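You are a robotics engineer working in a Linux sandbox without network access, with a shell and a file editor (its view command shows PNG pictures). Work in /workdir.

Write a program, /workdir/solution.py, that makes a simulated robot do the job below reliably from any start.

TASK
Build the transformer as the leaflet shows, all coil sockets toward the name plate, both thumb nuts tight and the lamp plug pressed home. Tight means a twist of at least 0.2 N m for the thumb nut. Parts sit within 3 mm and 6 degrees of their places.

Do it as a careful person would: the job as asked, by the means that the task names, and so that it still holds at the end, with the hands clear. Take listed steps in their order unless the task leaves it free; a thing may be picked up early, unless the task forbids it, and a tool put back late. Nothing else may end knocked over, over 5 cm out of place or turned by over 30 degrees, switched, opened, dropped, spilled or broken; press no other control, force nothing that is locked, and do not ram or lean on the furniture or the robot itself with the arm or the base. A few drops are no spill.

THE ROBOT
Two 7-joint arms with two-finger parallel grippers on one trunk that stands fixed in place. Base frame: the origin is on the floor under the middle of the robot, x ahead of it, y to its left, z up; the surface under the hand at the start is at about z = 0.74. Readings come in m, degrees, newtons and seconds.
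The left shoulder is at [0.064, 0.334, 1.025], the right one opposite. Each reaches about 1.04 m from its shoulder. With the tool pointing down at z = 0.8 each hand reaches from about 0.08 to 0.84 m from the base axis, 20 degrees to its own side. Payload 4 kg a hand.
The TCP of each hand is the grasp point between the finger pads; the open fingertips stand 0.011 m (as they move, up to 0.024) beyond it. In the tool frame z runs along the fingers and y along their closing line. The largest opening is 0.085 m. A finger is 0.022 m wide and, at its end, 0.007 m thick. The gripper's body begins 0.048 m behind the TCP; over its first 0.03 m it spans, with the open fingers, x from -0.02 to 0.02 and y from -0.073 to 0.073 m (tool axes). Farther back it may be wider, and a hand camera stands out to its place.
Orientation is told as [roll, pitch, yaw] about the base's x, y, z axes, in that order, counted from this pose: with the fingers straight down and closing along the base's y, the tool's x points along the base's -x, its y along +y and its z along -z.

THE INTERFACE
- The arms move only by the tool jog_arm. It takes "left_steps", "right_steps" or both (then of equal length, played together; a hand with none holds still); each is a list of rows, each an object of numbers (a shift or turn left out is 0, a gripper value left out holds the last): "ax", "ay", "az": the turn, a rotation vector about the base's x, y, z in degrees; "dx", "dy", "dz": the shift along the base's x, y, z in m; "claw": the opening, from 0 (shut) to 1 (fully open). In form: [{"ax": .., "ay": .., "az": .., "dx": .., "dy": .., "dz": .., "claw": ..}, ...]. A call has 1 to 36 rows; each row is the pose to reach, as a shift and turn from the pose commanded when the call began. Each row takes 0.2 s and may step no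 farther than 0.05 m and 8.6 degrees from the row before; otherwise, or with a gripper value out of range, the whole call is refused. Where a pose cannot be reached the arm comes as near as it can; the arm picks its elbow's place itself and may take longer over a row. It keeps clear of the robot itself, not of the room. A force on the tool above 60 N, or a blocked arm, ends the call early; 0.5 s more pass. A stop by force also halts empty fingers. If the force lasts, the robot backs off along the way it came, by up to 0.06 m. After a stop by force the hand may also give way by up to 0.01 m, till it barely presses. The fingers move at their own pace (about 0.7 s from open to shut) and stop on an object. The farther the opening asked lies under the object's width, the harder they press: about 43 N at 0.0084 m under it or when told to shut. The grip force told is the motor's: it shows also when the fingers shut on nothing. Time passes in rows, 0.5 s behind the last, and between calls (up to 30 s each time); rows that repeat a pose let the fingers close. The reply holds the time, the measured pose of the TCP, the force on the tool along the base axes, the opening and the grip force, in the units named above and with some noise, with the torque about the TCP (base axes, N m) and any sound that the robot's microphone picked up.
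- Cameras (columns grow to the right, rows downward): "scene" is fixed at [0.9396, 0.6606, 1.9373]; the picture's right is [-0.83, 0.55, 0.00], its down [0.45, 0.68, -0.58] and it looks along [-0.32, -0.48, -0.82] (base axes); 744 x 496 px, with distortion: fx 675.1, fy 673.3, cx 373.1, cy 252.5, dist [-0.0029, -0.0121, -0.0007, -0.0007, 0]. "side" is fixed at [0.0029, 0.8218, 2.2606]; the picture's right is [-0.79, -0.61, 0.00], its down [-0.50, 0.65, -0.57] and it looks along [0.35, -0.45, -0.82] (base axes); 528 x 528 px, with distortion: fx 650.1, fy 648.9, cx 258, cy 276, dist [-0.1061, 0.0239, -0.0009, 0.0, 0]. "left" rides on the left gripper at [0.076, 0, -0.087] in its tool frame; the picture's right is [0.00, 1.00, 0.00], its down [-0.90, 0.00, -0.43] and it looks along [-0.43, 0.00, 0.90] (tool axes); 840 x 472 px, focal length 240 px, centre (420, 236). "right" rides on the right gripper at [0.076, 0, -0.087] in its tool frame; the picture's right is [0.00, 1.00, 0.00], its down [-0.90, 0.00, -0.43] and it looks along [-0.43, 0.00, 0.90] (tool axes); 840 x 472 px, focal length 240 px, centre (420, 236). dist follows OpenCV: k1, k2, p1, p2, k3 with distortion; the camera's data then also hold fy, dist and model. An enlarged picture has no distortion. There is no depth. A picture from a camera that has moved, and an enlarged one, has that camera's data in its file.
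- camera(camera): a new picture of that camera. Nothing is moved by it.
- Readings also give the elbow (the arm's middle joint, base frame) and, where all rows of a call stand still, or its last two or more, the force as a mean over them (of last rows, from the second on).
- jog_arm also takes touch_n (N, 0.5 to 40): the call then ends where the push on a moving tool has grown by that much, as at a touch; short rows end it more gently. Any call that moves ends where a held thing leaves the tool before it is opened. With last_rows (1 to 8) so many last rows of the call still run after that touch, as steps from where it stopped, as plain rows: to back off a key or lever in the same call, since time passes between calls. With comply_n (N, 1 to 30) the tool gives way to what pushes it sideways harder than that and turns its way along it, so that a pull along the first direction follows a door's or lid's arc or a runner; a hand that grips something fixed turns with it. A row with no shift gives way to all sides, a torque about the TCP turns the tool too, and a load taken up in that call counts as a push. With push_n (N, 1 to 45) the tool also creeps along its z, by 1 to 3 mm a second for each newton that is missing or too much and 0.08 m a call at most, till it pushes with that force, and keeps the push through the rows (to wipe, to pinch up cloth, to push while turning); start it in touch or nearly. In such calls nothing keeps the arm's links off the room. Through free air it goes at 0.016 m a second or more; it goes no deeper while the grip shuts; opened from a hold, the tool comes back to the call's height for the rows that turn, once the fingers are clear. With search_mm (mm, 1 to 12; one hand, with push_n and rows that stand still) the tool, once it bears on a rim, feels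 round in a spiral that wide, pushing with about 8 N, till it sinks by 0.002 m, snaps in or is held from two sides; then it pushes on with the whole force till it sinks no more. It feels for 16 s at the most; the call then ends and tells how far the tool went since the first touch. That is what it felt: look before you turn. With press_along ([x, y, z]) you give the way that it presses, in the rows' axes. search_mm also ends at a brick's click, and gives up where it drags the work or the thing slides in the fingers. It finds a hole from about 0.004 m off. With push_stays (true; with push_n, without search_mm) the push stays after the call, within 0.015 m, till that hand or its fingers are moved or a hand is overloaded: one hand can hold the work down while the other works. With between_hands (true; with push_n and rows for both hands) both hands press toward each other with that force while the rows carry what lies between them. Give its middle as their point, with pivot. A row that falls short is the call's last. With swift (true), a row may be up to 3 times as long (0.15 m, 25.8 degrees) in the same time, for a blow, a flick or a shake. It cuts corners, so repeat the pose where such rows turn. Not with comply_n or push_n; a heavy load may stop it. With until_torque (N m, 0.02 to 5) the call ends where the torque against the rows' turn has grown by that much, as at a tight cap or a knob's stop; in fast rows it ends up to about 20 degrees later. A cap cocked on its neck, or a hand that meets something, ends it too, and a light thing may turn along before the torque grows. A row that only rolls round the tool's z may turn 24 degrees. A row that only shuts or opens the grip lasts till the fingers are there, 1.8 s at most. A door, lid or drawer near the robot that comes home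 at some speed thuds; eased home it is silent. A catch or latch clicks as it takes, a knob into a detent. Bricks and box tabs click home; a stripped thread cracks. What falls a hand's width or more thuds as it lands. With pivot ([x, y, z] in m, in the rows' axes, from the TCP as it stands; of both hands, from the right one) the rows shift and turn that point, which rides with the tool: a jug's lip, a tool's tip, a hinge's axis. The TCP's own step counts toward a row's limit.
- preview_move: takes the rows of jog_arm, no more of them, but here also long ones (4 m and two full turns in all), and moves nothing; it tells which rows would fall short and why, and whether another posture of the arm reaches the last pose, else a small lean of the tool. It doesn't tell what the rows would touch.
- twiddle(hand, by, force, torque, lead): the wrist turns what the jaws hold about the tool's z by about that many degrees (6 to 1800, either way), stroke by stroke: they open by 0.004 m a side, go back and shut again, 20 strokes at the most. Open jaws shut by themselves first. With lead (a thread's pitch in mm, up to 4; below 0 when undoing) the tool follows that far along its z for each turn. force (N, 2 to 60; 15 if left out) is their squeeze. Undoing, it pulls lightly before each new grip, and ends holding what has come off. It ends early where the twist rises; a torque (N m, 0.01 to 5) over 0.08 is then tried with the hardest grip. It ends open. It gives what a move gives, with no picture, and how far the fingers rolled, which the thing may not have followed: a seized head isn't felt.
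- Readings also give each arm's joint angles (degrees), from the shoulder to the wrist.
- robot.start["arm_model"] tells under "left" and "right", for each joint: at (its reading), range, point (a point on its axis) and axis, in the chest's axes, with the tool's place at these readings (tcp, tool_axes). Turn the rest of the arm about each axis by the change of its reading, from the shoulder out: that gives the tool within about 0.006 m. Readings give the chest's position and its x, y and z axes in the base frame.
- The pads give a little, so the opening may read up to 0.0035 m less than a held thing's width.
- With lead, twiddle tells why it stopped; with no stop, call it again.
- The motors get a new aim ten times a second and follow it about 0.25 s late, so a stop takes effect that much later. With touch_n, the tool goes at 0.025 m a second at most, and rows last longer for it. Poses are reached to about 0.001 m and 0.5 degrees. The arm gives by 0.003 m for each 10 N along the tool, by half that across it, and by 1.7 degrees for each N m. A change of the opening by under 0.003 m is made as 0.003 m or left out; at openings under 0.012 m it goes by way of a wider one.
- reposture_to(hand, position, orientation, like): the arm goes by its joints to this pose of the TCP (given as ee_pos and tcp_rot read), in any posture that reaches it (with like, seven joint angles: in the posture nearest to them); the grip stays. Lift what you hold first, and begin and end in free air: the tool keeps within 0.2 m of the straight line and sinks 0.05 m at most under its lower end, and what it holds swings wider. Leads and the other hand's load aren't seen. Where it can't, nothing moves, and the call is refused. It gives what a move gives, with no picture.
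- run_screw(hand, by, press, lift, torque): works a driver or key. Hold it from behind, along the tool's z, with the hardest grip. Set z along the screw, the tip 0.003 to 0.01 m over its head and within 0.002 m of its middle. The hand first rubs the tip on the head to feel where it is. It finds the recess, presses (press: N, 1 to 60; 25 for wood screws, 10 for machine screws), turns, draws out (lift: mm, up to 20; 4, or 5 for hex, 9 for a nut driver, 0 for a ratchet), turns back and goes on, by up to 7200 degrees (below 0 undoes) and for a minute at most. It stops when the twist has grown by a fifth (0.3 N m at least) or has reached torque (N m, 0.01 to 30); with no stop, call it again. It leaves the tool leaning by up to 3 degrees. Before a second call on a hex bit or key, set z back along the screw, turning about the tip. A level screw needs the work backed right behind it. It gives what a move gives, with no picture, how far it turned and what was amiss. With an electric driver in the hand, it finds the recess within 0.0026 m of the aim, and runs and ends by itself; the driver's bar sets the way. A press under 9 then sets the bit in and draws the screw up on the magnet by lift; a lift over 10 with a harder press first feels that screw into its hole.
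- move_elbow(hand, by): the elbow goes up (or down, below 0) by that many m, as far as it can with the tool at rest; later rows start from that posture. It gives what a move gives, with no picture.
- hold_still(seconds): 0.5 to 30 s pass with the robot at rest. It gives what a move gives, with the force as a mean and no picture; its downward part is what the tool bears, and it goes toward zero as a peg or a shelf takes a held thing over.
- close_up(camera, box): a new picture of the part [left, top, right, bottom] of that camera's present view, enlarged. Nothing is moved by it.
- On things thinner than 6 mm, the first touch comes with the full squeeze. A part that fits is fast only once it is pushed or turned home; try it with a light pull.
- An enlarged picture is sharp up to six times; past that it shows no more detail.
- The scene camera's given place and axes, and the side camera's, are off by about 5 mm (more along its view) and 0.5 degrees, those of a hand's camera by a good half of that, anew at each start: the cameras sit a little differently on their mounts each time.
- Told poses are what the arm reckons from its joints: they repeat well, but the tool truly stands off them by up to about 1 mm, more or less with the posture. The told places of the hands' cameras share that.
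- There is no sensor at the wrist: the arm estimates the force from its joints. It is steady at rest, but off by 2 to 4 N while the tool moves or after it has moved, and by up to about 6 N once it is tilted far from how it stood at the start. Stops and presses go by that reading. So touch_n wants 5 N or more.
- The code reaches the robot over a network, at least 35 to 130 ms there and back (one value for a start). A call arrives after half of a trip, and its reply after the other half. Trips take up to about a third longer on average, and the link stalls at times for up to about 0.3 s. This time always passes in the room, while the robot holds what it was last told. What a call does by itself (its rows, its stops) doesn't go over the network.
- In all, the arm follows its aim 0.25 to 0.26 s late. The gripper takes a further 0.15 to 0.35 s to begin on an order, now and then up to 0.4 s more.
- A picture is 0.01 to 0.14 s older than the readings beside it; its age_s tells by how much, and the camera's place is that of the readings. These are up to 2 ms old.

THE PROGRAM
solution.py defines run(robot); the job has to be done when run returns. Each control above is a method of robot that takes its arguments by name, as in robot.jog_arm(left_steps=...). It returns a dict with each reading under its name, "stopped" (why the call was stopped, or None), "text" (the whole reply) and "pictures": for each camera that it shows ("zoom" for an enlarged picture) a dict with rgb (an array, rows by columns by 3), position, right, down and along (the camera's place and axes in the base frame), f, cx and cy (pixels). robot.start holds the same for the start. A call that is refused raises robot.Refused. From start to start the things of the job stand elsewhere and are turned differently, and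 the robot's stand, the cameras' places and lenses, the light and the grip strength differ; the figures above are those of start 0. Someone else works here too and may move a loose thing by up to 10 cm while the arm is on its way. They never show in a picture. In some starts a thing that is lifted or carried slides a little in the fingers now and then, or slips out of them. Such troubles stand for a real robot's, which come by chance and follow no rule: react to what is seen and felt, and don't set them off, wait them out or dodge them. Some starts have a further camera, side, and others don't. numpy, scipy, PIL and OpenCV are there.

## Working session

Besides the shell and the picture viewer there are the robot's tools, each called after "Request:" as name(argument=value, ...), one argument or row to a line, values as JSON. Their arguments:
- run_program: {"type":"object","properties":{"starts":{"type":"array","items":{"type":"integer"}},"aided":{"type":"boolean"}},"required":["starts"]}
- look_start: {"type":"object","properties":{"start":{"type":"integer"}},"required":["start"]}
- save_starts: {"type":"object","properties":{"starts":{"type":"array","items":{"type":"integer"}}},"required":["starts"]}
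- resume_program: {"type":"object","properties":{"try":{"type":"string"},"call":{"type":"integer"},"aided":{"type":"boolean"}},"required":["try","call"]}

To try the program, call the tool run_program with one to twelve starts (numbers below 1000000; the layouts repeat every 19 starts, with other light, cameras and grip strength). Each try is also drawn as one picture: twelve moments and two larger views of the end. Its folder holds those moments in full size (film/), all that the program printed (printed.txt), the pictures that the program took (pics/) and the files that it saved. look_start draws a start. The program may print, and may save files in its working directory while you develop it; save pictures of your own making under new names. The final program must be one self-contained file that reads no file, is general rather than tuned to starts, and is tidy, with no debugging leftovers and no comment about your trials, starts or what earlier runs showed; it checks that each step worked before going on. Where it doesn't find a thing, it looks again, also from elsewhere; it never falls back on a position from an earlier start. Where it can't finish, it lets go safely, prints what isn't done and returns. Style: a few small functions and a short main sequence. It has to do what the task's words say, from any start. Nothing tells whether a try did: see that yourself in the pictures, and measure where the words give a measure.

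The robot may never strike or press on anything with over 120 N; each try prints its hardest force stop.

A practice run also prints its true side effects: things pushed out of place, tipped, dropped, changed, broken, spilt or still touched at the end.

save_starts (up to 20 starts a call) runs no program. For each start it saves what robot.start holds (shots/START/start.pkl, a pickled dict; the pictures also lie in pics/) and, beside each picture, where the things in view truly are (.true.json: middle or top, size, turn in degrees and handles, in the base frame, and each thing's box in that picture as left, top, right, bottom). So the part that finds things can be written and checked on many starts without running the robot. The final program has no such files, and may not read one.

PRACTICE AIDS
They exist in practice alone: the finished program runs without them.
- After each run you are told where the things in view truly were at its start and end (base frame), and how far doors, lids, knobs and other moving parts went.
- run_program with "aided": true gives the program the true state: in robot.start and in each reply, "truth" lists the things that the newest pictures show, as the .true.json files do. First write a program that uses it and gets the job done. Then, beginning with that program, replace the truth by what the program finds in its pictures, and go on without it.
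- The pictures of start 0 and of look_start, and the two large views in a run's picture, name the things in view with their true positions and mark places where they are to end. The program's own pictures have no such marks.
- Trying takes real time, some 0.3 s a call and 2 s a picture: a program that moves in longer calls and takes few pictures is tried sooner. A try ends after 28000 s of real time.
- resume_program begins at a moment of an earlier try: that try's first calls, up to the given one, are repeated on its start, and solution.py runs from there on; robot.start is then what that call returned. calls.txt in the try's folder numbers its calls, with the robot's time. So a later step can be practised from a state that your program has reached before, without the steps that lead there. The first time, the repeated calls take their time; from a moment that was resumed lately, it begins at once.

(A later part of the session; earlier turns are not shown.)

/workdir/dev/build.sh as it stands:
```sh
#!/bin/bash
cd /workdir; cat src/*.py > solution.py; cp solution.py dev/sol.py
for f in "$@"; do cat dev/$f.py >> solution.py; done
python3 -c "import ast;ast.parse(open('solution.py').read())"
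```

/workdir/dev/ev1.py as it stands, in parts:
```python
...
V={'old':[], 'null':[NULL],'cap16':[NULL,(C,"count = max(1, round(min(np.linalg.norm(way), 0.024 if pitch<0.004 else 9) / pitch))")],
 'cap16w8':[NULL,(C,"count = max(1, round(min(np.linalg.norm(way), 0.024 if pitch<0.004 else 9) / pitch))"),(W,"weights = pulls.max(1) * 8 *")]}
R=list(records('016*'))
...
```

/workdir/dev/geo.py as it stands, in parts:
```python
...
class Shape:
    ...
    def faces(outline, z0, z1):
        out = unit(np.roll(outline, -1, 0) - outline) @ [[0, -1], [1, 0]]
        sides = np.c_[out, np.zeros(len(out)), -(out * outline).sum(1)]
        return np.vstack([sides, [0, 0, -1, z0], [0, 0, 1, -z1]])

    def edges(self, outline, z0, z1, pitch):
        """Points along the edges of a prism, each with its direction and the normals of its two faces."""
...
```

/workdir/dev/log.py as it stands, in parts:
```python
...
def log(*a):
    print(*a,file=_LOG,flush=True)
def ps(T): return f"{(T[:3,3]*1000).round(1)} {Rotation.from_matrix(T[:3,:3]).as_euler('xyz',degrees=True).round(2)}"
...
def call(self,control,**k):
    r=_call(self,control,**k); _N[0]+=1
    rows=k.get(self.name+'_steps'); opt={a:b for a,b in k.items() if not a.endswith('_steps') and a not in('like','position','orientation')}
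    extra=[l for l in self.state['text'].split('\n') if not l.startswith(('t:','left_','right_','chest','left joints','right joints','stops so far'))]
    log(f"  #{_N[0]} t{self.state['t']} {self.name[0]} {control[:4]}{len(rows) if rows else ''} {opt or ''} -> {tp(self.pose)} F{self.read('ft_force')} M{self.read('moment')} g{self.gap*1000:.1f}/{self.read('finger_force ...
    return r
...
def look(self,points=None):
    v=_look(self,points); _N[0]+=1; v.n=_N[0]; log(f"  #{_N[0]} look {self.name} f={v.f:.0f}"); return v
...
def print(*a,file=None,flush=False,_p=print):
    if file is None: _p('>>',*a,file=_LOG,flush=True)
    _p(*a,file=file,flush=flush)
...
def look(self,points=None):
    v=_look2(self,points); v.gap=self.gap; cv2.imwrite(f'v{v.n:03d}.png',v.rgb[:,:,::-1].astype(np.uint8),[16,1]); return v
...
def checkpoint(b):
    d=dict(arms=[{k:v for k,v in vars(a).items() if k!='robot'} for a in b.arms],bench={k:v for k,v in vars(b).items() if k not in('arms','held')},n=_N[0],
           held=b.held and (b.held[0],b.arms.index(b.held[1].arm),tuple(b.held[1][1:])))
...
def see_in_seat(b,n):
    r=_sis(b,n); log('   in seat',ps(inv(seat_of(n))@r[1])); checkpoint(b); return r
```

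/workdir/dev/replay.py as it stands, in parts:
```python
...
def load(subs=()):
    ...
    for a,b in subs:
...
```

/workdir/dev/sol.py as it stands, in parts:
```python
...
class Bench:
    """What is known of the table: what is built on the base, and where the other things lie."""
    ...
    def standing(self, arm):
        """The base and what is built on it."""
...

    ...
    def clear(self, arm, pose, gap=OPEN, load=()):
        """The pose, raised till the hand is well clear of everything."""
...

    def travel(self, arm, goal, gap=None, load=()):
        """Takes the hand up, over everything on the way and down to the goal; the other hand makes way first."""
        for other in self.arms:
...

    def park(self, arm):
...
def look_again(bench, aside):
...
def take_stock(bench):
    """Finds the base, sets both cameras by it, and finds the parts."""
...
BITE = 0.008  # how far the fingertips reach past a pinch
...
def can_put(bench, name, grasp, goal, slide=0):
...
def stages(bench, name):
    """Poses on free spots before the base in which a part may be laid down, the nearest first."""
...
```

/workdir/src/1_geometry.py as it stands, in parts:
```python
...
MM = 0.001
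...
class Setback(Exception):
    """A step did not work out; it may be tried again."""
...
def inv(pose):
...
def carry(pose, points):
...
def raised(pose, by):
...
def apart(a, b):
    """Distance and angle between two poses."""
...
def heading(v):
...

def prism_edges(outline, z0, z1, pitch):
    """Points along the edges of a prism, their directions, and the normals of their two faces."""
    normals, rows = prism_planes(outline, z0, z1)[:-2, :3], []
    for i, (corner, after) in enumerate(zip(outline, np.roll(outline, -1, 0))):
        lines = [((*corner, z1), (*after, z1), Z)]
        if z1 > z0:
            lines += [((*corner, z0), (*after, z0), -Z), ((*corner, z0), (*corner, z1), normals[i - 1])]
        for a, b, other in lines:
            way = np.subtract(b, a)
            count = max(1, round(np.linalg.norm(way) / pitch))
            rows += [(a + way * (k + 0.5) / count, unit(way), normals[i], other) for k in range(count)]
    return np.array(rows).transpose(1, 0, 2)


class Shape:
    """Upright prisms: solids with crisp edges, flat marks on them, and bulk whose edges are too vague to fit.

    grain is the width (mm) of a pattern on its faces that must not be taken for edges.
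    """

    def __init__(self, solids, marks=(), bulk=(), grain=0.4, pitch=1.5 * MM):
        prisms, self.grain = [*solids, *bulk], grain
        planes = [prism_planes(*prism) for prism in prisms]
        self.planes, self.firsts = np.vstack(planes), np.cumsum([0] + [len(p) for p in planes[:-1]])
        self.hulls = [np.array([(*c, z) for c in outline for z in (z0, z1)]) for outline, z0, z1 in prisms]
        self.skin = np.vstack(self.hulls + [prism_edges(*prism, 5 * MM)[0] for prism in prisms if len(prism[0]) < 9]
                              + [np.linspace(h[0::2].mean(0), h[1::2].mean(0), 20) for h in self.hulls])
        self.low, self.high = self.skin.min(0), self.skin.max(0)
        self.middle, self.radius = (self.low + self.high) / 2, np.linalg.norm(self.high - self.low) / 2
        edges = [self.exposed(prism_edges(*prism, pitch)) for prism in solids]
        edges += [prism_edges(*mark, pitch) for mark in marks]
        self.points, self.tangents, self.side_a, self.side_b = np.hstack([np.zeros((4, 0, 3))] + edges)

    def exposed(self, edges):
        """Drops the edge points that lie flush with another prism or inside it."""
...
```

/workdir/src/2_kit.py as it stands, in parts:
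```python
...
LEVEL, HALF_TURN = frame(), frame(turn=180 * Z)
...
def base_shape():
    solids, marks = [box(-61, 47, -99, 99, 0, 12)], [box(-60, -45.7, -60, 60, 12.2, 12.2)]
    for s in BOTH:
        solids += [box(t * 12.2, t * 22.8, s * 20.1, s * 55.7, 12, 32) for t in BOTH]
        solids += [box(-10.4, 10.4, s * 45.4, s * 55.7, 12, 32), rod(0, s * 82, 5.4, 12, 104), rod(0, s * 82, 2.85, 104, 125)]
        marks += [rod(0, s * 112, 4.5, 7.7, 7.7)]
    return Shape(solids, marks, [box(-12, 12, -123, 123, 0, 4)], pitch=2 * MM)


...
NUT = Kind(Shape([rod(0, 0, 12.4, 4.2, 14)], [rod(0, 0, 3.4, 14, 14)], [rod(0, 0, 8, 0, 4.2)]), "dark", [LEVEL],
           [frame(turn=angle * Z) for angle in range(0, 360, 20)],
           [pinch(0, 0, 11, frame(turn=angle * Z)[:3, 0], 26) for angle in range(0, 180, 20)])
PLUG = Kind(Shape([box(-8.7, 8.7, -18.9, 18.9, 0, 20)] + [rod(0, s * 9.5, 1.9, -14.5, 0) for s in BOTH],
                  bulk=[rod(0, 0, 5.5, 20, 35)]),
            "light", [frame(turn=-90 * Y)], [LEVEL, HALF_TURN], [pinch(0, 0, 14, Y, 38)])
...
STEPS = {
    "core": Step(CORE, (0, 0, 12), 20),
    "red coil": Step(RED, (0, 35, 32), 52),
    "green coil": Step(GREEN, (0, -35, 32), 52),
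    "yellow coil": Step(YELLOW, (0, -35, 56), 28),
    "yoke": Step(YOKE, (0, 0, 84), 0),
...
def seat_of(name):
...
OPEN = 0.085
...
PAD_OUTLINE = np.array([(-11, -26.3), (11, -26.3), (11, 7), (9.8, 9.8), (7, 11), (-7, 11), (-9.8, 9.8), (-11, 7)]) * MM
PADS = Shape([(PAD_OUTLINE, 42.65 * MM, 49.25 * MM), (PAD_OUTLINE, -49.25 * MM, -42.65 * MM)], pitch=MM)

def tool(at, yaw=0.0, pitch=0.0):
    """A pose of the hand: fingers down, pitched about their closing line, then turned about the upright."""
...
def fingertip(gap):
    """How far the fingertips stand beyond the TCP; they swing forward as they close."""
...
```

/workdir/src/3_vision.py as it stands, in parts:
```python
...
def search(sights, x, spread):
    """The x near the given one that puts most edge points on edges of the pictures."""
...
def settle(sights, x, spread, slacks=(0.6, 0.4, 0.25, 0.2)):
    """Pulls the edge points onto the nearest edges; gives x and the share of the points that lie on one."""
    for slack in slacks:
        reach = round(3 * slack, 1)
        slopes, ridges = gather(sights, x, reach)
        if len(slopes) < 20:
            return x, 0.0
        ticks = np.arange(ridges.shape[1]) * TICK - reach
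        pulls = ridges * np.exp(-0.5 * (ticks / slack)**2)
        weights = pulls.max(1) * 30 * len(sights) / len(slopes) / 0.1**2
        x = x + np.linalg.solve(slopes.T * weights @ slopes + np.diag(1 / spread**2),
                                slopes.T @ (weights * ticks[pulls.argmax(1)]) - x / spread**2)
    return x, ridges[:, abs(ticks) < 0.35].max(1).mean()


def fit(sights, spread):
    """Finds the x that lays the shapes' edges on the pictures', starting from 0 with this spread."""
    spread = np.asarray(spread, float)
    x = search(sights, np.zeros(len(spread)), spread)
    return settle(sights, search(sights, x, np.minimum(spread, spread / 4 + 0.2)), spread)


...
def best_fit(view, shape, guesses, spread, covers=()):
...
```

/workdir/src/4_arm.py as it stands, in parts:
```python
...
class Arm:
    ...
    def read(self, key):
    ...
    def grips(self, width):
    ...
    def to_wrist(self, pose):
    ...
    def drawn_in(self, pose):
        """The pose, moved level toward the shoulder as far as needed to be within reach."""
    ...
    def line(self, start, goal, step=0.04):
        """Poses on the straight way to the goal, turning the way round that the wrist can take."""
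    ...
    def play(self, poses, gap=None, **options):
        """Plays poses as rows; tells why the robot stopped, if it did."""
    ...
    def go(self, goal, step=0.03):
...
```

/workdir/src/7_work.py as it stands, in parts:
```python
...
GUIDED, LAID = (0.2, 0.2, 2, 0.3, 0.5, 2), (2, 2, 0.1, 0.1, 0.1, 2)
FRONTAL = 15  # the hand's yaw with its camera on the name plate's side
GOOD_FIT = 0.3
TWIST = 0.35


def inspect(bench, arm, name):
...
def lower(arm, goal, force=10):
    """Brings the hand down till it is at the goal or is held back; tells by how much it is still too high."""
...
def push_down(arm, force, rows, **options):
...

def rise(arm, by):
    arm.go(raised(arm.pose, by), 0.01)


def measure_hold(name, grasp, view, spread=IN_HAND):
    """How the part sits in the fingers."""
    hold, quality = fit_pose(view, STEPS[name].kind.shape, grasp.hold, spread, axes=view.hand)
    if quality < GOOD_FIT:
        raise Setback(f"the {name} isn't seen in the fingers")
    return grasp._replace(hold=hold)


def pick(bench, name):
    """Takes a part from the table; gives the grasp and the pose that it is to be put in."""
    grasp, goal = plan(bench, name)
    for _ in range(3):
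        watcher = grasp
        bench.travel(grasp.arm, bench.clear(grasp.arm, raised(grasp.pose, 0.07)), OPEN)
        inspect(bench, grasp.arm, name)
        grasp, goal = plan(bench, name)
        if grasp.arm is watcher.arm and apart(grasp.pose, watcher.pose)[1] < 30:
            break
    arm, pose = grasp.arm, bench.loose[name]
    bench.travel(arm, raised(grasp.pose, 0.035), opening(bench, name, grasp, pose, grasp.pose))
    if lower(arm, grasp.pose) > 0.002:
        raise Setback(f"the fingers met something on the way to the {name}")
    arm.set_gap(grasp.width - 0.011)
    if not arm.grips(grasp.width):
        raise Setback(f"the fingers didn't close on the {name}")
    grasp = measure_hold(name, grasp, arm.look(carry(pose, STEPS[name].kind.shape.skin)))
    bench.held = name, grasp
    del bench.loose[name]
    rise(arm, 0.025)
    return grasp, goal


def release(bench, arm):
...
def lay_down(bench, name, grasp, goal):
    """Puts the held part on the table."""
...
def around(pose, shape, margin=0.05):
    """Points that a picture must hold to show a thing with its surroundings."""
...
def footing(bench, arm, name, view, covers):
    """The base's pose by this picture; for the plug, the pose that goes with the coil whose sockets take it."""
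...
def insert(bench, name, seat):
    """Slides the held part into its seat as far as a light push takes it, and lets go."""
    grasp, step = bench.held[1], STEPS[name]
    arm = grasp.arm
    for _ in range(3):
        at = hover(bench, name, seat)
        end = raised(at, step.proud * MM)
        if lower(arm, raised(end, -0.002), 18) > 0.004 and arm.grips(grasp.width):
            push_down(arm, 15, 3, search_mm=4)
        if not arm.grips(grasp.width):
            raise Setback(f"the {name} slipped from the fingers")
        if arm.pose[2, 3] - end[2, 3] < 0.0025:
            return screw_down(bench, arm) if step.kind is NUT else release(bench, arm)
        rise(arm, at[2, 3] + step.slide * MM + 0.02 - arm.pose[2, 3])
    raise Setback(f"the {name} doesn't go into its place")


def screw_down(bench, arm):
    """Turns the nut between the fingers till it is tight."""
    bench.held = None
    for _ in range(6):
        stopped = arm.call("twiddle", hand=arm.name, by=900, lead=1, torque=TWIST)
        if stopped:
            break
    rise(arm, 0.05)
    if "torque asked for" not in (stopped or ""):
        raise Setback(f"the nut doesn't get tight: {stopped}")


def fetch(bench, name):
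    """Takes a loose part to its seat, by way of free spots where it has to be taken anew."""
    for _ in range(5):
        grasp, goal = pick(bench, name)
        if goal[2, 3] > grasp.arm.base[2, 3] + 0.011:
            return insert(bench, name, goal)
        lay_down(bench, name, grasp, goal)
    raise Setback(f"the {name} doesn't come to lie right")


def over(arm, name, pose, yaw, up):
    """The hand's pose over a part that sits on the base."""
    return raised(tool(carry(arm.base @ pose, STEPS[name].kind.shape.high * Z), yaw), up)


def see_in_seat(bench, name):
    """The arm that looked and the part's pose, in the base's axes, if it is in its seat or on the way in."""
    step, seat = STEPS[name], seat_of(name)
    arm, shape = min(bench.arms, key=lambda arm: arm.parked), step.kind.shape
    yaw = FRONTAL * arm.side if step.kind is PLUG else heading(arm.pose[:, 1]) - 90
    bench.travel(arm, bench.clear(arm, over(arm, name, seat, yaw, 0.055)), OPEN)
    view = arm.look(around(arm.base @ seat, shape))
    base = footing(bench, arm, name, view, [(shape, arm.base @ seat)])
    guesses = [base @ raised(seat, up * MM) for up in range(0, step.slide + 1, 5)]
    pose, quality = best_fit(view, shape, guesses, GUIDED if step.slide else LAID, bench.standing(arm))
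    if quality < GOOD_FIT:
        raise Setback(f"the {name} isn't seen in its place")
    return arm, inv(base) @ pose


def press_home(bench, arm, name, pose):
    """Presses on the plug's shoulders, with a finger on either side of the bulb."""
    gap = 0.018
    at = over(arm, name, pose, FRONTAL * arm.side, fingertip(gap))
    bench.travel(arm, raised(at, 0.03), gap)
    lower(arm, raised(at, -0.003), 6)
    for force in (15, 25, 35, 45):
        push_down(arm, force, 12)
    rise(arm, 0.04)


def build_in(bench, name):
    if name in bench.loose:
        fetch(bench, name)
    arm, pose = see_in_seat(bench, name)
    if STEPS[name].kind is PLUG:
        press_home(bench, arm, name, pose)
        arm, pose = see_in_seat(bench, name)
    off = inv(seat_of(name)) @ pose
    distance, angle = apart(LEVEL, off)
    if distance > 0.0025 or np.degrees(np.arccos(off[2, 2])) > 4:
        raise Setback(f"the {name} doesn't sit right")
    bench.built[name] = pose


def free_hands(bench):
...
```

```bash
cd /workdir && cp -r src /tmp/src_016 && python3 - <<'P'
import re
def sub(f,a,b):
    s=open(f).read(); assert s.count(a)==1,(f,a,s.count(a)); open(f,'w').write(s.replace(a,b))
g='src/1_geometry.py'
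sub(g,'def prism_edges(outline, z0, z1, pitch):\n    """Points along the edges of a prism, their directions, and the normals of their two faces."""','def prism_edges(outline, z0, z1, pitch, most):\n    """Points along the edges of a prism, their directions, and the normals of their two faces."""')
sub(g,"count = max(1, round(np.linalg.norm(way) / pitch))","count = np.clip(round(np.linalg.norm(way) / pitch), 1, most)")
sub(g,"grain=0.4, pitch=1.5 * MM):","grain=0.4, most=16):")
sub(g,"prism_edges(*prism, 5 * MM)[0]","prism_edges(*prism, 5 * MM, 99)[0]")
sub(g,"self.exposed(prism_edges(*prism, pitch))","self.exposed(prism_edges(*prism, 1.5 * MM, most))")
sub(g,"prism_edges(*mark, pitch)","prism_edges(*mark, 1.5 * MM, most)")
sub(g,"    grain is the width (mm) of a pattern on its faces that must not be taken for edges.\n","    grain is the width (mm) of a pattern on its faces that must not be taken for edges, and most is how many\n    points an edge may have, so that long edges don't outvote short ones.\n")
k='src/2_kit.py'
sub(k,", pitch=2 * MM)",", most=50)")
sub(k,", pitch=MM)",", most=30)")
v='src/3_vision.py'
sub(v,"weights = pulls.max(1) * 30 *","weights = pulls.max(1) * 8 *")
sub(v,"""    x = search(sights, np.zeros(len(spread)), spread)
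    return settle(sights, search(sights, x, np.minimum(spread, spread / 4 + 0.2)), spread)""","""    found = search(sights, search(sights, 0 * spread, spread), np.minimum(spread, spread / 4 + 0.2))
    return max((settle(sights, x, spread) for x in (found, 0 * spread)), key=lambda result: result[1])""")
w='src/7_work.py'
s=open(w).read()
a=s.index("def rise(arm, by):"); b=s.index("def measure_hold")
s=s[:a]+'''def rise(arm, by):
    """Takes the hand straight up; after a push, the first call does little more than take the load off."""
    goal = arm.drawn_in(raised(arm.pose, by))
    if arm.play(arm.line(arm.pose, goal, 0.01) + [goal] * 2) or apart(arm.pose, goal)[0] > 0.003:
        arm.go(goal, 0.01)


def check_grip(name, grasp):
    if not grasp.arm.grips(grasp.width):
        raise Setback(f"the {name} isn't in the fingers")


'''+s[b:]
s=s.replace('''    if not arm.grips(grasp.width):
        raise Setback(f"the fingers didn't close on the {name}")
''','''    check_grip(name, grasp)
''').replace('''    del bench.loose[name]
    rise(arm, 0.025)
''','''    del bench.loose[name]
    rise(arm, 0.025 + STEPS[name].slide * MM * on_base(arm, pose))
    check_grip(name, grasp)
''').replace('''        if not arm.grips(grasp.width):
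            raise Setback(f"the {name} slipped from the fingers")
''','''        check_grip(name, grasp)
''').replace("return screw_down(bench, arm) if step.kind is NUT else release(bench, arm)","return release(bench, arm)")
s=s.replace('''def pick(bench, name):''','''def on_base(arm, pose):
    return (abs(carry(inv(arm.base), pose[:3, 3])[:2]) < (0.045, 0.09)).all()


def pick(bench, name):''')
a=s.index("def screw_down"); b=s.index("def fetch")
s=s[:a]+s[b:]
s=s.replace("if goal[2, 3] > grasp.arm.base[2, 3] + 0.011:","if on_base(grasp.arm, goal):")
s=s.replace("FRONTAL = 15  # the hand's yaw with its camera on the name plate's side\n","")
a=s.index("def over(")
s=s[:a]+'''def see_in_seat(bench, name):
    """The arm that looked and the part's pose in the base's axes; that is None unless it is in its seat or on the way in."""
    step, seat = STEPS[name], seat_of(name)
    arm, shape = min(bench.arms, key=lambda arm: arm.parked), step.kind.shape
    yaw = 0 if step.kind is PLUG else heading(arm.pose[:, 1]) - 90
    bench.travel(arm, bench.clear(arm, tool(carry(arm.base @ seat, (shape.high + 0.055) * Z), yaw)), OPEN)
    view = arm.look(around(arm.base @ seat, shape))
    base = footing(bench, arm, name, view, [(shape, arm.base @ seat)])
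    guesses = [base @ raised(seat, up * MM) for up in range(0, step.slide + 1, 5)]
    pose, quality = best_fit(view, shape, guesses, GUIDED if step.slide else LAID, bench.standing(arm))
    return arm, inv(base) @ pose if quality > GOOD_FIT else None


def screw_down(bench, arm, pose):
    """Turns a nut that sits on its stud till it is tight."""
    point, _, width = NUT.pinches[0]
    at = tool(carry(arm.base @ pose, point + (fingertip(width) - BITE) * Z), heading(arm.to_wrist(arm.base @ pose)) + 180)
    bench.travel(arm, raised(at, 0.03), width + 0.012)
    if lower(arm, at) > 0.002:
        raise Setback("the fingers met something on the way to the nut")
    for _ in range(6):
        stopped = arm.call("twiddle", hand=arm.name, by=900, lead=1, torque=TWIST)
        if stopped:
            break
    rise(arm, 0.05)
    if "torque asked for" not in (stopped or ""):
        raise Setback(f"the nut doesn't get tight: {stopped}")


def press_home(bench, arm, pose):
    """Presses on the plug's shoulders, with a finger on either side of the bulb, till it snaps in."""
    gap = 0.02
    at = tool(carry(arm.base @ pose, (SHOULDER + fingertip(gap)) * Z), 0)
    bench.travel(arm, raised(at, 0.03), gap)
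    lower(arm, raised(at, -0.003), 6)
    for force in (25, 35, 45):
        push_down(arm, force, 12)
        if "snap" in arm.state["text"]:
            break
    rise(arm, 0.04)


def build_in(bench, name):
    """Brings a part to its seat, fastens it if it is a nut or the plug, and checks by eye that it sits right."""
    if name in bench.loose:
        fetch(bench, name)
    arm, pose = see_in_seat(bench, name)
    if pose is not None and STEPS[name].proud:
        (press_home if STEPS[name].kind is PLUG else screw_down)(bench, arm, pose)
        arm, pose = see_in_seat(bench, name)
    if pose is None:
        raise Setback(f"the {name} isn't seen in its place")
    off = inv(seat_of(name)) @ pose
    if np.linalg.norm(off[:2, 3]) > 0.0022 or abs(off[2, 3]) > 0.003 or apart(LEVEL, off)[1] > 4:
        raise Setback(f"the {name} doesn't sit right")
    bench.built[name] = pose


def free_hands(bench):
    """Lays down what a hand still holds, and takes the hand up from where it is."""
    if bench.held and bench.held[1].arm.grips(bench.held[1].width):
        name, grasp = bench.held
        lay_down(bench, name, grasp, next(stage for stage in stages(bench, name) if can_put(bench, name, grasp, stage)))
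    for arm in bench.arms:
        if not arm.parked:
            release(bench, arm)


def recover(bench, name, aside):
    """Frees the hands and finds out where the part is now."""
    free_hands(bench)
    look_again(bench, aside)
    arm, pose = see_in_seat(bench, name)
    if pose is not None:
        bench.loose.pop(name, None)


def persist(bench, name):
    """Builds a part in, beginning anew after a setback."""
    for aside in (None, 0.17, 0.06, 0.28, 0.17):
        try:
            if aside:
                recover(bench, name, aside)
            return build_in(bench, name)
        except Setback as setback:
            print(f"{name}: {setback}")
    raise Setback(f"the {name} can't be built in")


def run(robot):
    bench = Bench(robot)
    try:
        take_stock(bench)
        for name in STEPS:
            persist(bench, name)
    except Setback as setback:
        print("gave up:", setback)
        free_hands(bench)
    for arm in bench.arms:
        bench.park(arm)
'''
s=s.replace("TWIST = 0.35\n","TWIST = 0.35\nSHOULDER = 0.02  # the height of the plug's body\n")
open(w,'w').write(s)
l='dev/log.py'
sub(l,"log('   in seat',ps(inv(seat_of(n))@r[1])); checkpoint(b); return r","log('   in seat',r[1] is not None and ps(inv(seat_of(n))@r[1])); return r")
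open(l,'a').write('''
_Bench_init=Bench.__init__; _TR={}
def _binit(self,robot):
    class Spy:
        Refused=robot.Refused; start=robot.start
        def __getattr__(s,k):
            def f(**a):
                r=getattr(robot,k)(**a)
                for t in r.get('truth') or []:
                    if isinstance(t,dict):
                        key=t['name']; val=(tuple(round(c*1000) for c in t.get('centre',())),t.get('yaw'),tuple(round(c*1000) for c in t.get('size',())))
                        if val not in _TR.setdefault(key,set()): _TR[key].add(val); log('       truth',key,*val,{k:v for k,v in t.items() if k not in('name','centre','yaw','size','box')} or '')
                return r
            return f
    _Bench_init(self,Spy())
Bench.__init__=_binit
''')
P
dev/build.sh log && python3 -c "
import json;d=json.load(open('/workdir/shots/1/pics/000_scene.true.json'));print(d.keys());print(d['things'][:3])"; grep -n "twiddle\|twid" runs/016_start1/log.txt | cut -c1-260 | head -8
```

```text
dict_keys(['time_s', 'things'])
[{'name': 'horseshoe core', 'centre': [0.771, 0.247, 0.776], 'size': [0.09, 0.02, 0.072], 'yaw': -102.0, 'tilt': 0, 'foot_top_z': [0.74, 0.812], 'box': [246, 301, 289, 364]}, {'name': 'red coil', 'centre': [0.734, -0.102, 0.764], 'size': [0.048, 0.055, 0.048], 'yaw': 105.0, 'tilt': 0, 'foot_top_z': [0.74, 0.788], 'box': [329, 198, 354, 228]}, {'name': 'green coil', 'centre': [0.666, -0.333, 0.752], 'size': [0.048, 0.055, 0.024], 'yaw': -83.0, 'tilt': 0, 'foot_top_z': [0.74, 0.764], 'box': [380, 150, 404, 171]}]
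320:  #161 t424.7 l twid {'hand': 'left', 'by': 900, 'lead': 1, 'torque': 0.35} -> [635.7 123.6 885.8] [ 1.1  1.1 -9.3] F[-0.6 -0.1  0.6] M[ 0.04 -0.11  0.15] g38.9/0.1 q[6, 54, -35, 58, 30, 77, 153] fingers rolled: 880.0 strokes: 6 
321:  #162 t484.8 l twid {'hand': 'left', 'by': 900, 'lead': 1, 'torque': 0.35} -> [635.5 122.6 882.9] [  1.1   1.2 -19.8] F[-0.5 -1.1  0.8] M[ 0.21 -0.01  0.06] g39.3/0.0 q[5, 55, -39, 58, 33, 77, 161] fingers rolled: 730.0 strokes: 5 
322:  #163 t549.1 l twid {'hand': 'left', 'by': 900, 'lead': 1, 'torque': 0.35} -> [636.  122.7 881.7] [ -0.5  -2.1 134.8] F[-0.4 -1.2 -0.1] M[ 0.17 -0.09  0.15] g38.0/0.1 q[18, 50, -5, 59, 6, 73, 22] fingers rolled: 553.0 strokes: 6 stopped: the twist at the 
373:  #189 t666.9 l twid {'hand': 'left', 'by': 900, 'lead': 1, 'torque': 0.35} -> [636.7 -41.6 885.3] [  0.9   1.1 -19.9] F[ 0.  -1.5 -0.2] M[0.14 0.02 0.12] g38.0/0.1 q[29, 66, -22, 27, 21, 90, 161] fingers rolled: 890.0 strokes: 6 
374:  #190 t739.9 l twid {'hand': 'left', 'by': 900, 'lead': 1, 'torque': 0.35} -> [636.  -41.3 883.4] [  0.7   0.1 -10.2] F[ 0.1 -1.3  0.3] M[ 0.22 -0.08  0.16] g38.0/0.1 q[28, 64, -22, 31, 20, 87, 151] fingers rolled: 890.0 strokes: 6 
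375:  #191 t790.1 l twid {'hand': 'left', 'by': 900, 'lead': 1, 'torque': 0.35} -> [635.4 -40.6 882.6] [ -0.4  -0.8 139.8] F[0.6 0.  0.8] M[-0.1   0.05  0.08] g38.0/0.0 q[33, 63, -1, 31, 2, 86, 7] fingers rolled: 382.0 strokes: 5 stopped: the twist at the wris
```

Request:
run_program(
  starts=[5,6,7,8,9,10,11,13,14,15,16,17],
  aided=true,
)

```text
start 5: the program ran to its end; ended at 858 s after 225 calls; force stops 1, the hardest at 60 N; side effects: none; picture: runs/017_start5/film.png
truly, at the start (base frame, m): horseshoe core middle [0.428, 0.032, 0.776], turned 42.0 degrees; red coil middle [0.702, 0.048, 0.764], turned -72.0 degrees; green coil middle [0.592, -0.174, 0.752], turned -119.0 degrees; yellow coil middle [0.539, -0.289, 0.752], turned 132.0 degrees; iron yoke middle [0.389, 0.234, 0.75], turned 98.0 degrees; clamp bar middle [0.414, -0.164, 0.745], turned -3.0 degrees; thumb nut middle [0.604, 0.277, 0.747], turned -105.0 degrees; thumb nut middle [0.432, -0.102, 0.747], turned 30.0 degrees; lamp plug middle [0.728, -0.159, 0.749], turned -152.0 degrees; lamp holder middle [0.64, -0.29, 0.75], turned -90.0 degrees
truly, at the end (base frame, m): horseshoe core middle [0.585, -0.01, 0.788], turned 90.0 degrees; red coil middle [0.581, 0.025, 0.796], turned -90.0 degrees; green coil middle [0.582, -0.044, 0.784], turned -91.0 degrees; yellow coil middle [0.572, -0.045, 0.808], turned -90.0 degrees; iron yoke middle [0.585, -0.011, 0.834], turned 90.0 degrees; clamp bar middle [0.586, -0.011, 0.849], turned -90.0 degrees; thumb nut middle [0.585, 0.072, 0.861], turned -53.0 degrees; thumb nut middle [0.585, -0.092, 0.861], turned 3.0 degrees; lamp plug middle [0.546, -0.044, 0.831], turned 90.0 degrees; blue resistor middle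 [0.487, 0.607, 0.765], turned -90.0 degrees; white link plug middle [0.549, 0.607, 0.765], turned -90.0 degrees; black transistor middle [0.611, 0.609, 0.765], turned -90.0 degrees; parts holder middle [0.58, 0.64, 0.75], turned -90.0 degrees
yoke: the yoke isn't in the fingers

start 6: the program ran to its end; ended at 1094 s after 333 calls; force stops 0; side effects: none; picture: runs/017_start6/film.png
truly, at the start (base frame, m): horseshoe core middle [0.671, 0.361, 0.776], turned -125.0 degrees; red coil middle [0.652, 0.184, 0.764], turned 30.0 degrees; green coil middle [0.728, -0.146, 0.752], turned -86.0 degrees; yellow coil middle [0.629, -0.447, 0.752], turned -63.0 degrees; iron yoke middle [0.463, 0.085, 0.75], turned -5.0 degrees; clamp bar middle [0.435, -0.009, 0.745], turned 21.0 degrees; thumb nut middle [0.503, 0.148, 0.747], turned 154.0 degrees; thumb nut middle [0.67, -0.252, 0.747], turned 106.0 degrees; lamp plug middle [0.508, -0.165, 0.749], turned -180.0 degrees; blue resistor middle [0.537, 0.557, 0.765], turned -90.0 degrees; white link plug middle [0.599, 0.557, 0.765], turned -90.0 degrees
truly, at the end (base frame, m): horseshoe core middle [0.635, -0.06, 0.788], turned 90.0 degrees; red coil middle [0.631, -0.025, 0.796], turned -90.0 degrees; green coil middle [0.632, -0.094, 0.784], turned -91.0 degrees; yellow coil middle [0.622, -0.094, 0.808], turned -91.0 degrees; iron yoke middle [0.635, -0.06, 0.834], turned -90.0 degrees; clamp bar middle [0.634, -0.06, 0.849], turned 90.0 degrees; thumb nut middle [0.635, 0.022, 0.861], turned -148.0 degrees; thumb nut middle [0.635, -0.142, 0.861], turned 101.0 degrees; lamp plug middle [0.508, -0.165, 0.749], turned -180.0 degrees; blue resistor middle [0.537, 0.557, 0.765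], turned -90.0 degrees; white link plug middle [0.599, 0.557, 0.765], turned -90.0 degrees
core: the core doesn't sit right
yoke: the yoke isn't in the fingers
lamp plug: the right hand didn't get through: stopped in row 16 (right hand): the arm was blocked (upper arm on something outside); the commanded pose is now the measured one
lamp plug: the lamp plug doesn't sit right
lamp plug: the lamp plug doesn't sit right
lamp plug: the lamp plug doesn't sit right
lamp plug: the lamp plug doesn't sit right
gave up: the lamp plug can't be built in

start 7: the program ran to its end; ended at 909 s after 245 calls; force stops 1, the hardest at 60 N; side effects: none; picture: runs/017_start7/film.png
truly, at the start (base frame, m): horseshoe core middle [0.661, 0.301, 0.776], turned -121.0 degrees; red coil middle [0.522, 0.236, 0.764], turned -96.0 degrees; green coil middle [0.701, 0.053, 0.752], turned 51.0 degrees; yellow coil middle [0.791, -0.3, 0.752], turned -170.0 degrees; iron yoke middle [0.743, 0.245, 0.75], turned 83.0 degrees; clamp bar middle [0.375, 0.007, 0.745], turned -175.0 degrees; thumb nut middle [0.54, 0.313, 0.747], turned 117.0 degrees; thumb nut middle [0.543, -0.137, 0.747], turned -29.0 degrees; lamp plug middle [0.552, -0.305, 0.749], turned 170.0 degrees; lamp holder middle [0.64, -0.24, 0.75], turned -90.0 degrees; blue resistor middle [0.487, 0.657, 0.765], turned -90.0 degrees
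truly, at the end (base frame, m): horseshoe core middle [0.585, 0.04, 0.788], turned 90.0 degrees; red coil middle [0.581, 0.076, 0.796], turned -90.0 degrees; green coil middle [0.582, 0.005, 0.784], turned -90.0 degrees; yellow coil middle [0.572, 0.006, 0.808], turned -90.0 degrees; iron yoke middle [0.585, 0.041, 0.834], turned -90.0 degrees; clamp bar middle [0.585, 0.04, 0.849], turned -90.0 degrees; thumb nut middle [0.585, 0.122, 0.861], turned 148.0 degrees; thumb nut middle [0.585, -0.042, 0.861], turned -35.0 degrees; lamp plug middle [0.546, 0.006, 0.831], turned 90.0 degrees; blue resistor middle [0.487, 0.657, 0.765], turned -90.0 degrees; white link plug middle [0.549, 0.657, 0.765], turned -90.0 degrees; black transistor middle [0.611, 0.659, 0.765], turned -90.0 degrees
core: the core doesn't sit right
yellow coil: the yellow coil isn't where it was

start 8: the program ran to its end; ended at 990 s after 267 calls; force stops 0; side effects: none; picture: runs/017_start8/film.png
truly, at the start (base frame, m): horseshoe core middle [0.731, 0.135, 0.776], turned 96.0 degrees; red coil middle [0.614, 0.331, 0.764], turned 4.0 degrees; green coil middle [0.761, -0.242, 0.752], turned 61.0 degrees; yellow coil middle [0.643, -0.336, 0.752], turned -105.0 degrees; iron yoke middle [0.546, 0.23, 0.75], turned -52.0 degrees; clamp bar middle [0.445, 0.098, 0.745], turned -19.0 degrees; thumb nut middle [0.805, 0.117, 0.747], turned -115.0 degrees; thumb nut middle [0.756, -0.028, 0.747], turned 165.0 degrees; lamp plug middle [0.563, -0.125, 0.749], turned -35.0 degrees; lamp holder middle [0.69, -0.24, 0.75], turned -90.0 degrees
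truly, at the end (base frame, m): horseshoe core middle [0.635, 0.04, 0.788], turned 90.0 degrees; red coil middle [0.632, 0.074, 0.796], turned -90.0 degrees; green coil middle [0.632, 0.004, 0.784], turned -90.0 degrees; yellow coil middle [0.621, 0.004, 0.808], turned -89.0 degrees; iron yoke middle [0.635, 0.039, 0.834], turned -90.0 degrees; clamp bar middle [0.636, 0.039, 0.849], turned -90.0 degrees; thumb nut middle [0.635, 0.122, 0.861], turned -136.0 degrees; thumb nut middle [0.635, -0.042, 0.861], turned 178.0 degrees; lamp plug middle [0.595, 0.004, 0.831], turned 91.0 degrees; blue resistor middle [0.537, 0.657, 0.765], turned -90.0 degrees; white link plug middle [0.599, 0.657, 0.765], turned -90.0 degrees
red coil: the red coil isn't where it was

start 9: the program ran to its end; ended at 826 s after 204 calls; force stops 0; side effects: none; picture: runs/017_start9/film.png
truly, at the start (base frame, m): horseshoe core middle [0.665, 0.311, 0.776], turned -147.0 degrees; red coil middle [0.489, 0.075, 0.764], turned -103.0 degrees; green coil middle [0.569, -0.201, 0.752], turned -4.0 degrees; yellow coil middle [0.629, -0.408, 0.752], turned 38.0 degrees; iron yoke middle [0.57, 0.256, 0.75], turned -122.0 degrees; clamp bar middle [0.427, -0.136, 0.745], turned -179.0 degrees; thumb nut middle [0.367, 0.165, 0.747], turned -87.0 degrees; thumb nut middle [0.713, -0.401, 0.747], turned 40.0 degrees; lamp plug middle [0.447, -0.227, 0.749], turned -81.0 degrees
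truly, at the end (base frame, m): horseshoe core middle [0.635, -0.01, 0.788], turned 90.0 degrees; red coil middle [0.632, 0.025, 0.796], turned -90.0 degrees; green coil middle [0.632, -0.046, 0.784], turned -90.0 degrees; yellow coil middle [0.622, -0.046, 0.808], turned -90.0 degrees; iron yoke middle [0.635, -0.011, 0.834], turned 90.0 degrees; clamp bar middle [0.635, -0.01, 0.849], turned -90.0 degrees; thumb nut middle [0.635, 0.072, 0.861], turned -37.0 degrees; thumb nut middle [0.635, -0.092, 0.861], turned 43.0 degrees; lamp plug middle [0.596, -0.046, 0.831], turned 90.0 degrees; blue resistor middle [0.537, 0.607, 0.765], turned -90.0 degrees; white link plug middle [0.599, 0.607, 0.765], turned -90.0 degrees

start 10: the program ran to its end; ended at 906 s after 248 calls; force stops 0; side effects: none; picture: runs/017_start10/film.png
truly, at the start (base frame, m): horseshoe core middle [0.73, 0.314, 0.776], turned -16.0 degrees; red coil middle [0.46, 0.319, 0.764], turned 30.0 degrees; green coil middle [0.44, -0.309, 0.752], turned 156.0 degrees; yellow coil middle [0.748, -0.095, 0.752], turned 161.0 degrees; iron yoke middle [0.65, 0.134, 0.75], turned 149.0 degrees; clamp bar middle [0.414, -0.092, 0.745], turned -32.0 degrees; thumb nut middle [0.447, 0.148, 0.747], turned -23.0 degrees; thumb nut middle [0.623, -0.137, 0.747], turned 129.0 degrees; lamp plug middle [0.689, -0.204, 0.749], turned 122.0 degrees; lamp holder middle [0.64, -0.29, 0.75], turned -90.0 degrees
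truly, at the end (base frame, m): horseshoe core middle [0.585, -0.01, 0.788], turned -90.0 degrees; red coil middle [0.582, 0.026, 0.796], turned -90.0 degrees; green coil middle [0.582, -0.044, 0.784], turned -90.0 degrees; yellow coil middle [0.571, -0.045, 0.808], turned -91.0 degrees; iron yoke middle [0.586, -0.011, 0.834], turned 90.0 degrees; clamp bar middle [0.585, -0.01, 0.849], turned -90.0 degrees; thumb nut middle [0.585, 0.072, 0.861], turned 23.0 degrees; thumb nut middle [0.585, -0.092, 0.861], turned 40.0 degrees; lamp plug middle [0.545, -0.045, 0.831], turned 89.0 degrees; blue resistor middle [0.487, 0.607, 0.765], turned -90.0 degrees; white link plug middle [0.549, 0.607, 0.765], turned -90.0 degrees; black transistor middle [0.611, 0.609, 0.765], turned -90.0 degrees; parts holder middle [0.58, 0.64, 0.75], turned -90.0 degrees
green coil: the green coil isn't in the fingers

start 11: the program ran to its end; ended at 891 s after 236 calls; force stops 0; side effects: none; picture: runs/017_start11/film.png
truly, at the start (base frame, m): horseshoe core middle [0.722, 0.389, 0.776], turned -81.0 degrees; red coil middle [0.664, 0.124, 0.764], turned -164.0 degrees; green coil middle [0.418, -0.245, 0.752], turned 156.0 degrees; yellow coil middle [0.546, -0.166, 0.752], turned 151.0 degrees; iron yoke middle [0.542, 0.292, 0.75], turned -76.0 degrees; clamp bar middle [0.355, -0.025, 0.745], turned 169.0 degrees; thumb nut middle [0.508, 0.177, 0.747], turned -35.0 degrees; thumb nut middle [0.704, -0.247, 0.747], turned -162.0 degrees; lamp plug middle [0.695, -0.034, 0.749], turned 132.0 degrees; lamp holder middle [0.64, -0.24, 0.75], turned -90.0 degrees
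truly, at the end (base frame, m): horseshoe core middle [0.585, 0.041, 0.788], turned -90.0 degrees; red coil middle [0.582, 0.076, 0.796], turned -90.0 degrees; green coil middle [0.582, 0.006, 0.784], turned -91.0 degrees; yellow coil middle [0.572, 0.005, 0.808], turned -88.0 degrees; iron yoke middle [0.586, 0.04, 0.834], turned -90.0 degrees; clamp bar middle [0.585, 0.039, 0.849], turned 90.0 degrees; thumb nut middle [0.585, 0.122, 0.861], turned 11.0 degrees; thumb nut middle [0.585, -0.042, 0.861], turned 177.0 degrees; lamp plug middle [0.546, 0.005, 0.831], turned 92.0 degrees; blue resistor middle [0.487, 0.657, 0.765], turned -90.0 degrees; white link plug middle [0.549, 0.657, 0.765], turned -90.0 degrees; black transistor middle [0.611, 0.659, 0.765], turned -90.0 degrees
left nut: the left nut isn't in the fingers

start 13: the program ran to its end; ended at 810 s after 208 calls; force stops 0; side effects: none; picture: runs/017_start13/film.png
truly, at the start (base frame, m): horseshoe core middle [0.468, 0.226, 0.776], turned -73.0 degrees; red coil middle [0.703, 0.385, 0.764], turned 29.0 degrees; green coil middle [0.594, -0.18, 0.752], turned 59.0 degrees; yellow coil middle [0.692, -0.168, 0.752], turned -10.0 degrees; iron yoke middle [0.773, 0.23, 0.75], turned -43.0 degrees; clamp bar middle [0.409, -0.124, 0.745], turned 50.0 degrees; thumb nut middle [0.627, 0.23, 0.747], turned -105.0 degrees; thumb nut middle [0.703, -0.292, 0.747], turned -9.0 degrees; lamp plug middle [0.507, -0.296, 0.749], turned 178.0 degrees; lamp holder middle [0.64, -0.29, 0.75], turned -90.0 degrees
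truly, at the end (base frame, m): horseshoe core middle [0.585, -0.009, 0.788], turned -90.0 degrees; red coil middle [0.581, 0.025, 0.796], turned -90.0 degrees; green coil middle [0.582, -0.045, 0.784], turned -90.0 degrees; yellow coil middle [0.572, -0.044, 0.808], turned -91.0 degrees; iron yoke middle [0.585, -0.011, 0.834], turned -90.0 degrees; clamp bar middle [0.585, -0.01, 0.849], turned 90.0 degrees; thumb nut middle [0.585, 0.072, 0.861], turned -49.0 degrees; thumb nut middle [0.585, -0.092, 0.861], turned 28.0 degrees; lamp plug middle [0.546, -0.043, 0.831], turned 89.0 degrees; blue resistor middle [0.487, 0.607, 0.765], turned -90.0 degrees; white link plug middle [0.549, 0.607, 0.765], turned -90.0 degrees; black transistor middle [0.611, 0.609, 0.765], turned -90.0 degrees; parts holder middle [0.58, 0.64, 0.75], turned -90.0 degrees

start 14: the program ran to its end; ended at 851 s after 221 calls; force stops 0; side effects: none; picture: runs/017_start14/film.png
truly, at the start (base frame, m): horseshoe core middle [0.752, 0.192, 0.776], turned 116.0 degrees; red coil middle [0.546, 0.374, 0.764], turned 42.0 degrees; green coil middle [0.461, -0.22, 0.752], turned -1.0 degrees; yellow coil middle [0.748, -0.054, 0.752], turned -7.0 degrees; iron yoke middle [0.424, 0.129, 0.75], turned -175.0 degrees; clamp bar middle [0.512, 0.073, 0.745], turned -89.0 degrees; thumb nut middle [0.553, 0.258, 0.747], turned 62.0 degrees; thumb nut middle [0.85, -0.227, 0.747], turned -74.0 degrees; lamp plug middle [0.402, 0.0, 0.749], turned -113.0 degrees; lamp holder middle [0.69, -0.24, 0.75], turned -90.0 degrees
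truly, at the end (base frame, m): horseshoe core middle [0.635, 0.04, 0.788], turned 90.0 degrees; red coil middle [0.632, 0.076, 0.796], turned -90.0 degrees; green coil middle [0.632, 0.005, 0.784], turned -90.0 degrees; yellow coil middle [0.622, 0.006, 0.808], turned -90.0 degrees; iron yoke middle [0.635, 0.041, 0.834], turned 90.0 degrees; clamp bar middle [0.635, 0.04, 0.849], turned -90.0 degrees; thumb nut middle [0.635, 0.122, 0.861], turned 12.0 degrees; thumb nut middle [0.635, -0.042, 0.861], turned -71.0 degrees; lamp plug middle [0.596, 0.006, 0.831], turned 90.0 degrees; blue resistor middle [0.537, 0.657, 0.765], turned -90.0 degrees; white link plug middle [0.599, 0.657, 0.765], turned -90.0 degrees

start 15: the program ran to its end; ended at 946 s after 261 calls; force stops 0; side effects: none; picture: runs/017_start15/film.png
truly, at the start (base frame, m): horseshoe core middle [0.687, 0.189, 0.776], turned -55.0 degrees; red coil middle [0.549, 0.211, 0.764], turned -111.0 degrees; green coil middle [0.714, -0.028, 0.752], turned -77.0 degrees; yellow coil middle [0.601, -0.413, 0.752], turned 25.0 degrees; iron yoke middle [0.418, 0.062, 0.75], turned 89.0 degrees; clamp bar middle [0.479, 0.049, 0.745], turned 77.0 degrees; thumb nut middle [0.682, 0.083, 0.747], turned 173.0 degrees; thumb nut middle [0.561, -0.18, 0.747], turned 15.0 degrees; lamp plug middle [0.439, -0.175, 0.749], turned -11.0 degrees
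truly, at the end (base frame, m): horseshoe core middle [0.585, -0.01, 0.788], turned -90.0 degrees; red coil middle [0.582, 0.026, 0.796], turned -90.0 degrees; green coil middle [0.582, -0.044, 0.784], turned -90.0 degrees; yellow coil middle [0.571, -0.046, 0.808], turned -89.0 degrees; iron yoke middle [0.586, -0.008, 0.834], turned 90.0 degrees; clamp bar middle [0.586, -0.01, 0.849], turned 90.0 degrees; thumb nut middle [0.585, 0.072, 0.861], turned 121.0 degrees; thumb nut middle [0.585, -0.092, 0.861], turned 28.0 degrees; lamp plug middle [0.546, -0.046, 0.831], turned 91.0 degrees; blue resistor middle [0.487, 0.607, 0.765], turned -90.0 degrees; white link plug middle [0.549, 0.607, 0.765], turned -90.0 degrees; black transistor middle [0.611, 0.609, 0.765], turned -90.0 degrees; parts holder middle [0.58, 0.64, 0.75], turned -90.0 degrees
core: the core doesn't sit right
green coil: the green coil isn't where it was
green coil: the green coil doesn't sit right

start 16: the program ran to its end; ended at 902 s after 239 calls; force stops 0; side effects: none; picture: runs/017_start16/film.png
truly, at the start (base frame, m): horseshoe core middle [0.523, 0.122, 0.776], turned -83.0 degrees; red coil middle [0.6, 0.143, 0.764], turned -51.0 degrees; green coil middle [0.718, -0.026, 0.752], turned -18.0 degrees; yellow coil middle [0.482, -0.216, 0.752], turned -20.0 degrees; iron yoke middle [0.413, 0.119, 0.75], turned -168.0 degrees; clamp bar middle [0.342, -0.06, 0.745], turned 46.0 degrees; thumb nut middle [0.707, 0.088, 0.747], turned 158.0 degrees; thumb nut middle [0.475, -0.297, 0.747], turned 34.0 degrees; lamp plug middle [0.736, -0.375, 0.749], turned -4.0 degrees
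truly, at the end (base frame, m): horseshoe core middle [0.585, -0.06, 0.788], turned -90.0 degrees; red coil middle [0.582, -0.025, 0.796], turned -90.0 degrees; green coil middle [0.583, -0.096, 0.784], turned -90.0 degrees; yellow coil middle [0.572, -0.096, 0.808], turned -91.0 degrees; iron yoke middle [0.585, -0.06, 0.834], turned 90.0 degrees; clamp bar middle [0.585, -0.06, 0.849], turned 90.0 degrees; thumb nut middle [0.585, 0.022, 0.861], turned 110.0 degrees; thumb nut middle [0.585, -0.142, 0.861], turned 57.0 degrees; lamp plug middle [0.546, -0.095, 0.831], turned 89.0 degrees; blue resistor middle [0.487, 0.557, 0.765], turned -90.0 degrees; white link plug middle [0.549, 0.557, 0.765], turned -90.0 degrees; parts holder middle [0.58, 0.59, 0.75], turned -90.0 degrees; black transistor middle [0.611, 0.559, 0.765], turned -90.0 degrees
lamp plug: the right hand didn't get through: stopped in row 22 (right hand): the arm was blocked (upper arm on something outside); the commanded pose is now the measured one

start 17: the program ran to its end; ended at 817 s after 214 calls; force stops 0; side effects: none; picture: runs/017_start17/film.png
truly, at the start (base frame, m): horseshoe core middle [0.655, 0.07, 0.776], turned 76.0 degrees; red coil middle [0.348, 0.219, 0.764], turned -47.0 degrees; green coil middle [0.647, -0.112, 0.752], turned -87.0 degrees; yellow coil middle [0.71, -0.248, 0.752], turned 19.0 degrees; iron yoke middle [0.519, 0.345, 0.75], turned 33.0 degrees; clamp bar middle [0.41, 0.074, 0.745], turned 72.0 degrees; thumb nut middle [0.605, 0.355, 0.747], turned 74.0 degrees; thumb nut middle [0.433, -0.074, 0.747], turned -19.0 degrees; lamp plug middle [0.726, -0.105, 0.749], turned 165.0 degrees; lamp holder middle [0.64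, -0.24, 0.75], turned -90.0 degrees
truly, at the end (base frame, m): horseshoe core middle [0.585, 0.041, 0.788], turned 90.0 degrees; red coil middle [0.581, 0.076, 0.796], turned -90.0 degrees; green coil middle [0.582, 0.006, 0.784], turned -90.0 degrees; yellow coil middle [0.571, 0.006, 0.808], turned -90.0 degrees; iron yoke middle [0.585, 0.039, 0.834], turned -90.0 degrees; clamp bar middle [0.586, 0.04, 0.849], turned 90.0 degrees; thumb nut middle [0.585, 0.122, 0.861], turned 129.0 degrees; thumb nut middle [0.585, -0.042, 0.861], turned 84.0 degrees; lamp plug middle [0.545, 0.006, 0.831], turned 90.0 degrees; blue resistor middle [0.487, 0.657, 0.765], turned -90.0 degrees; white link plug middle [0.549, 0.657, 0.765], turned -90.0 degrees; black transistor middle [0.611, 0.659, 0.765], turned -90.0 degrees
```

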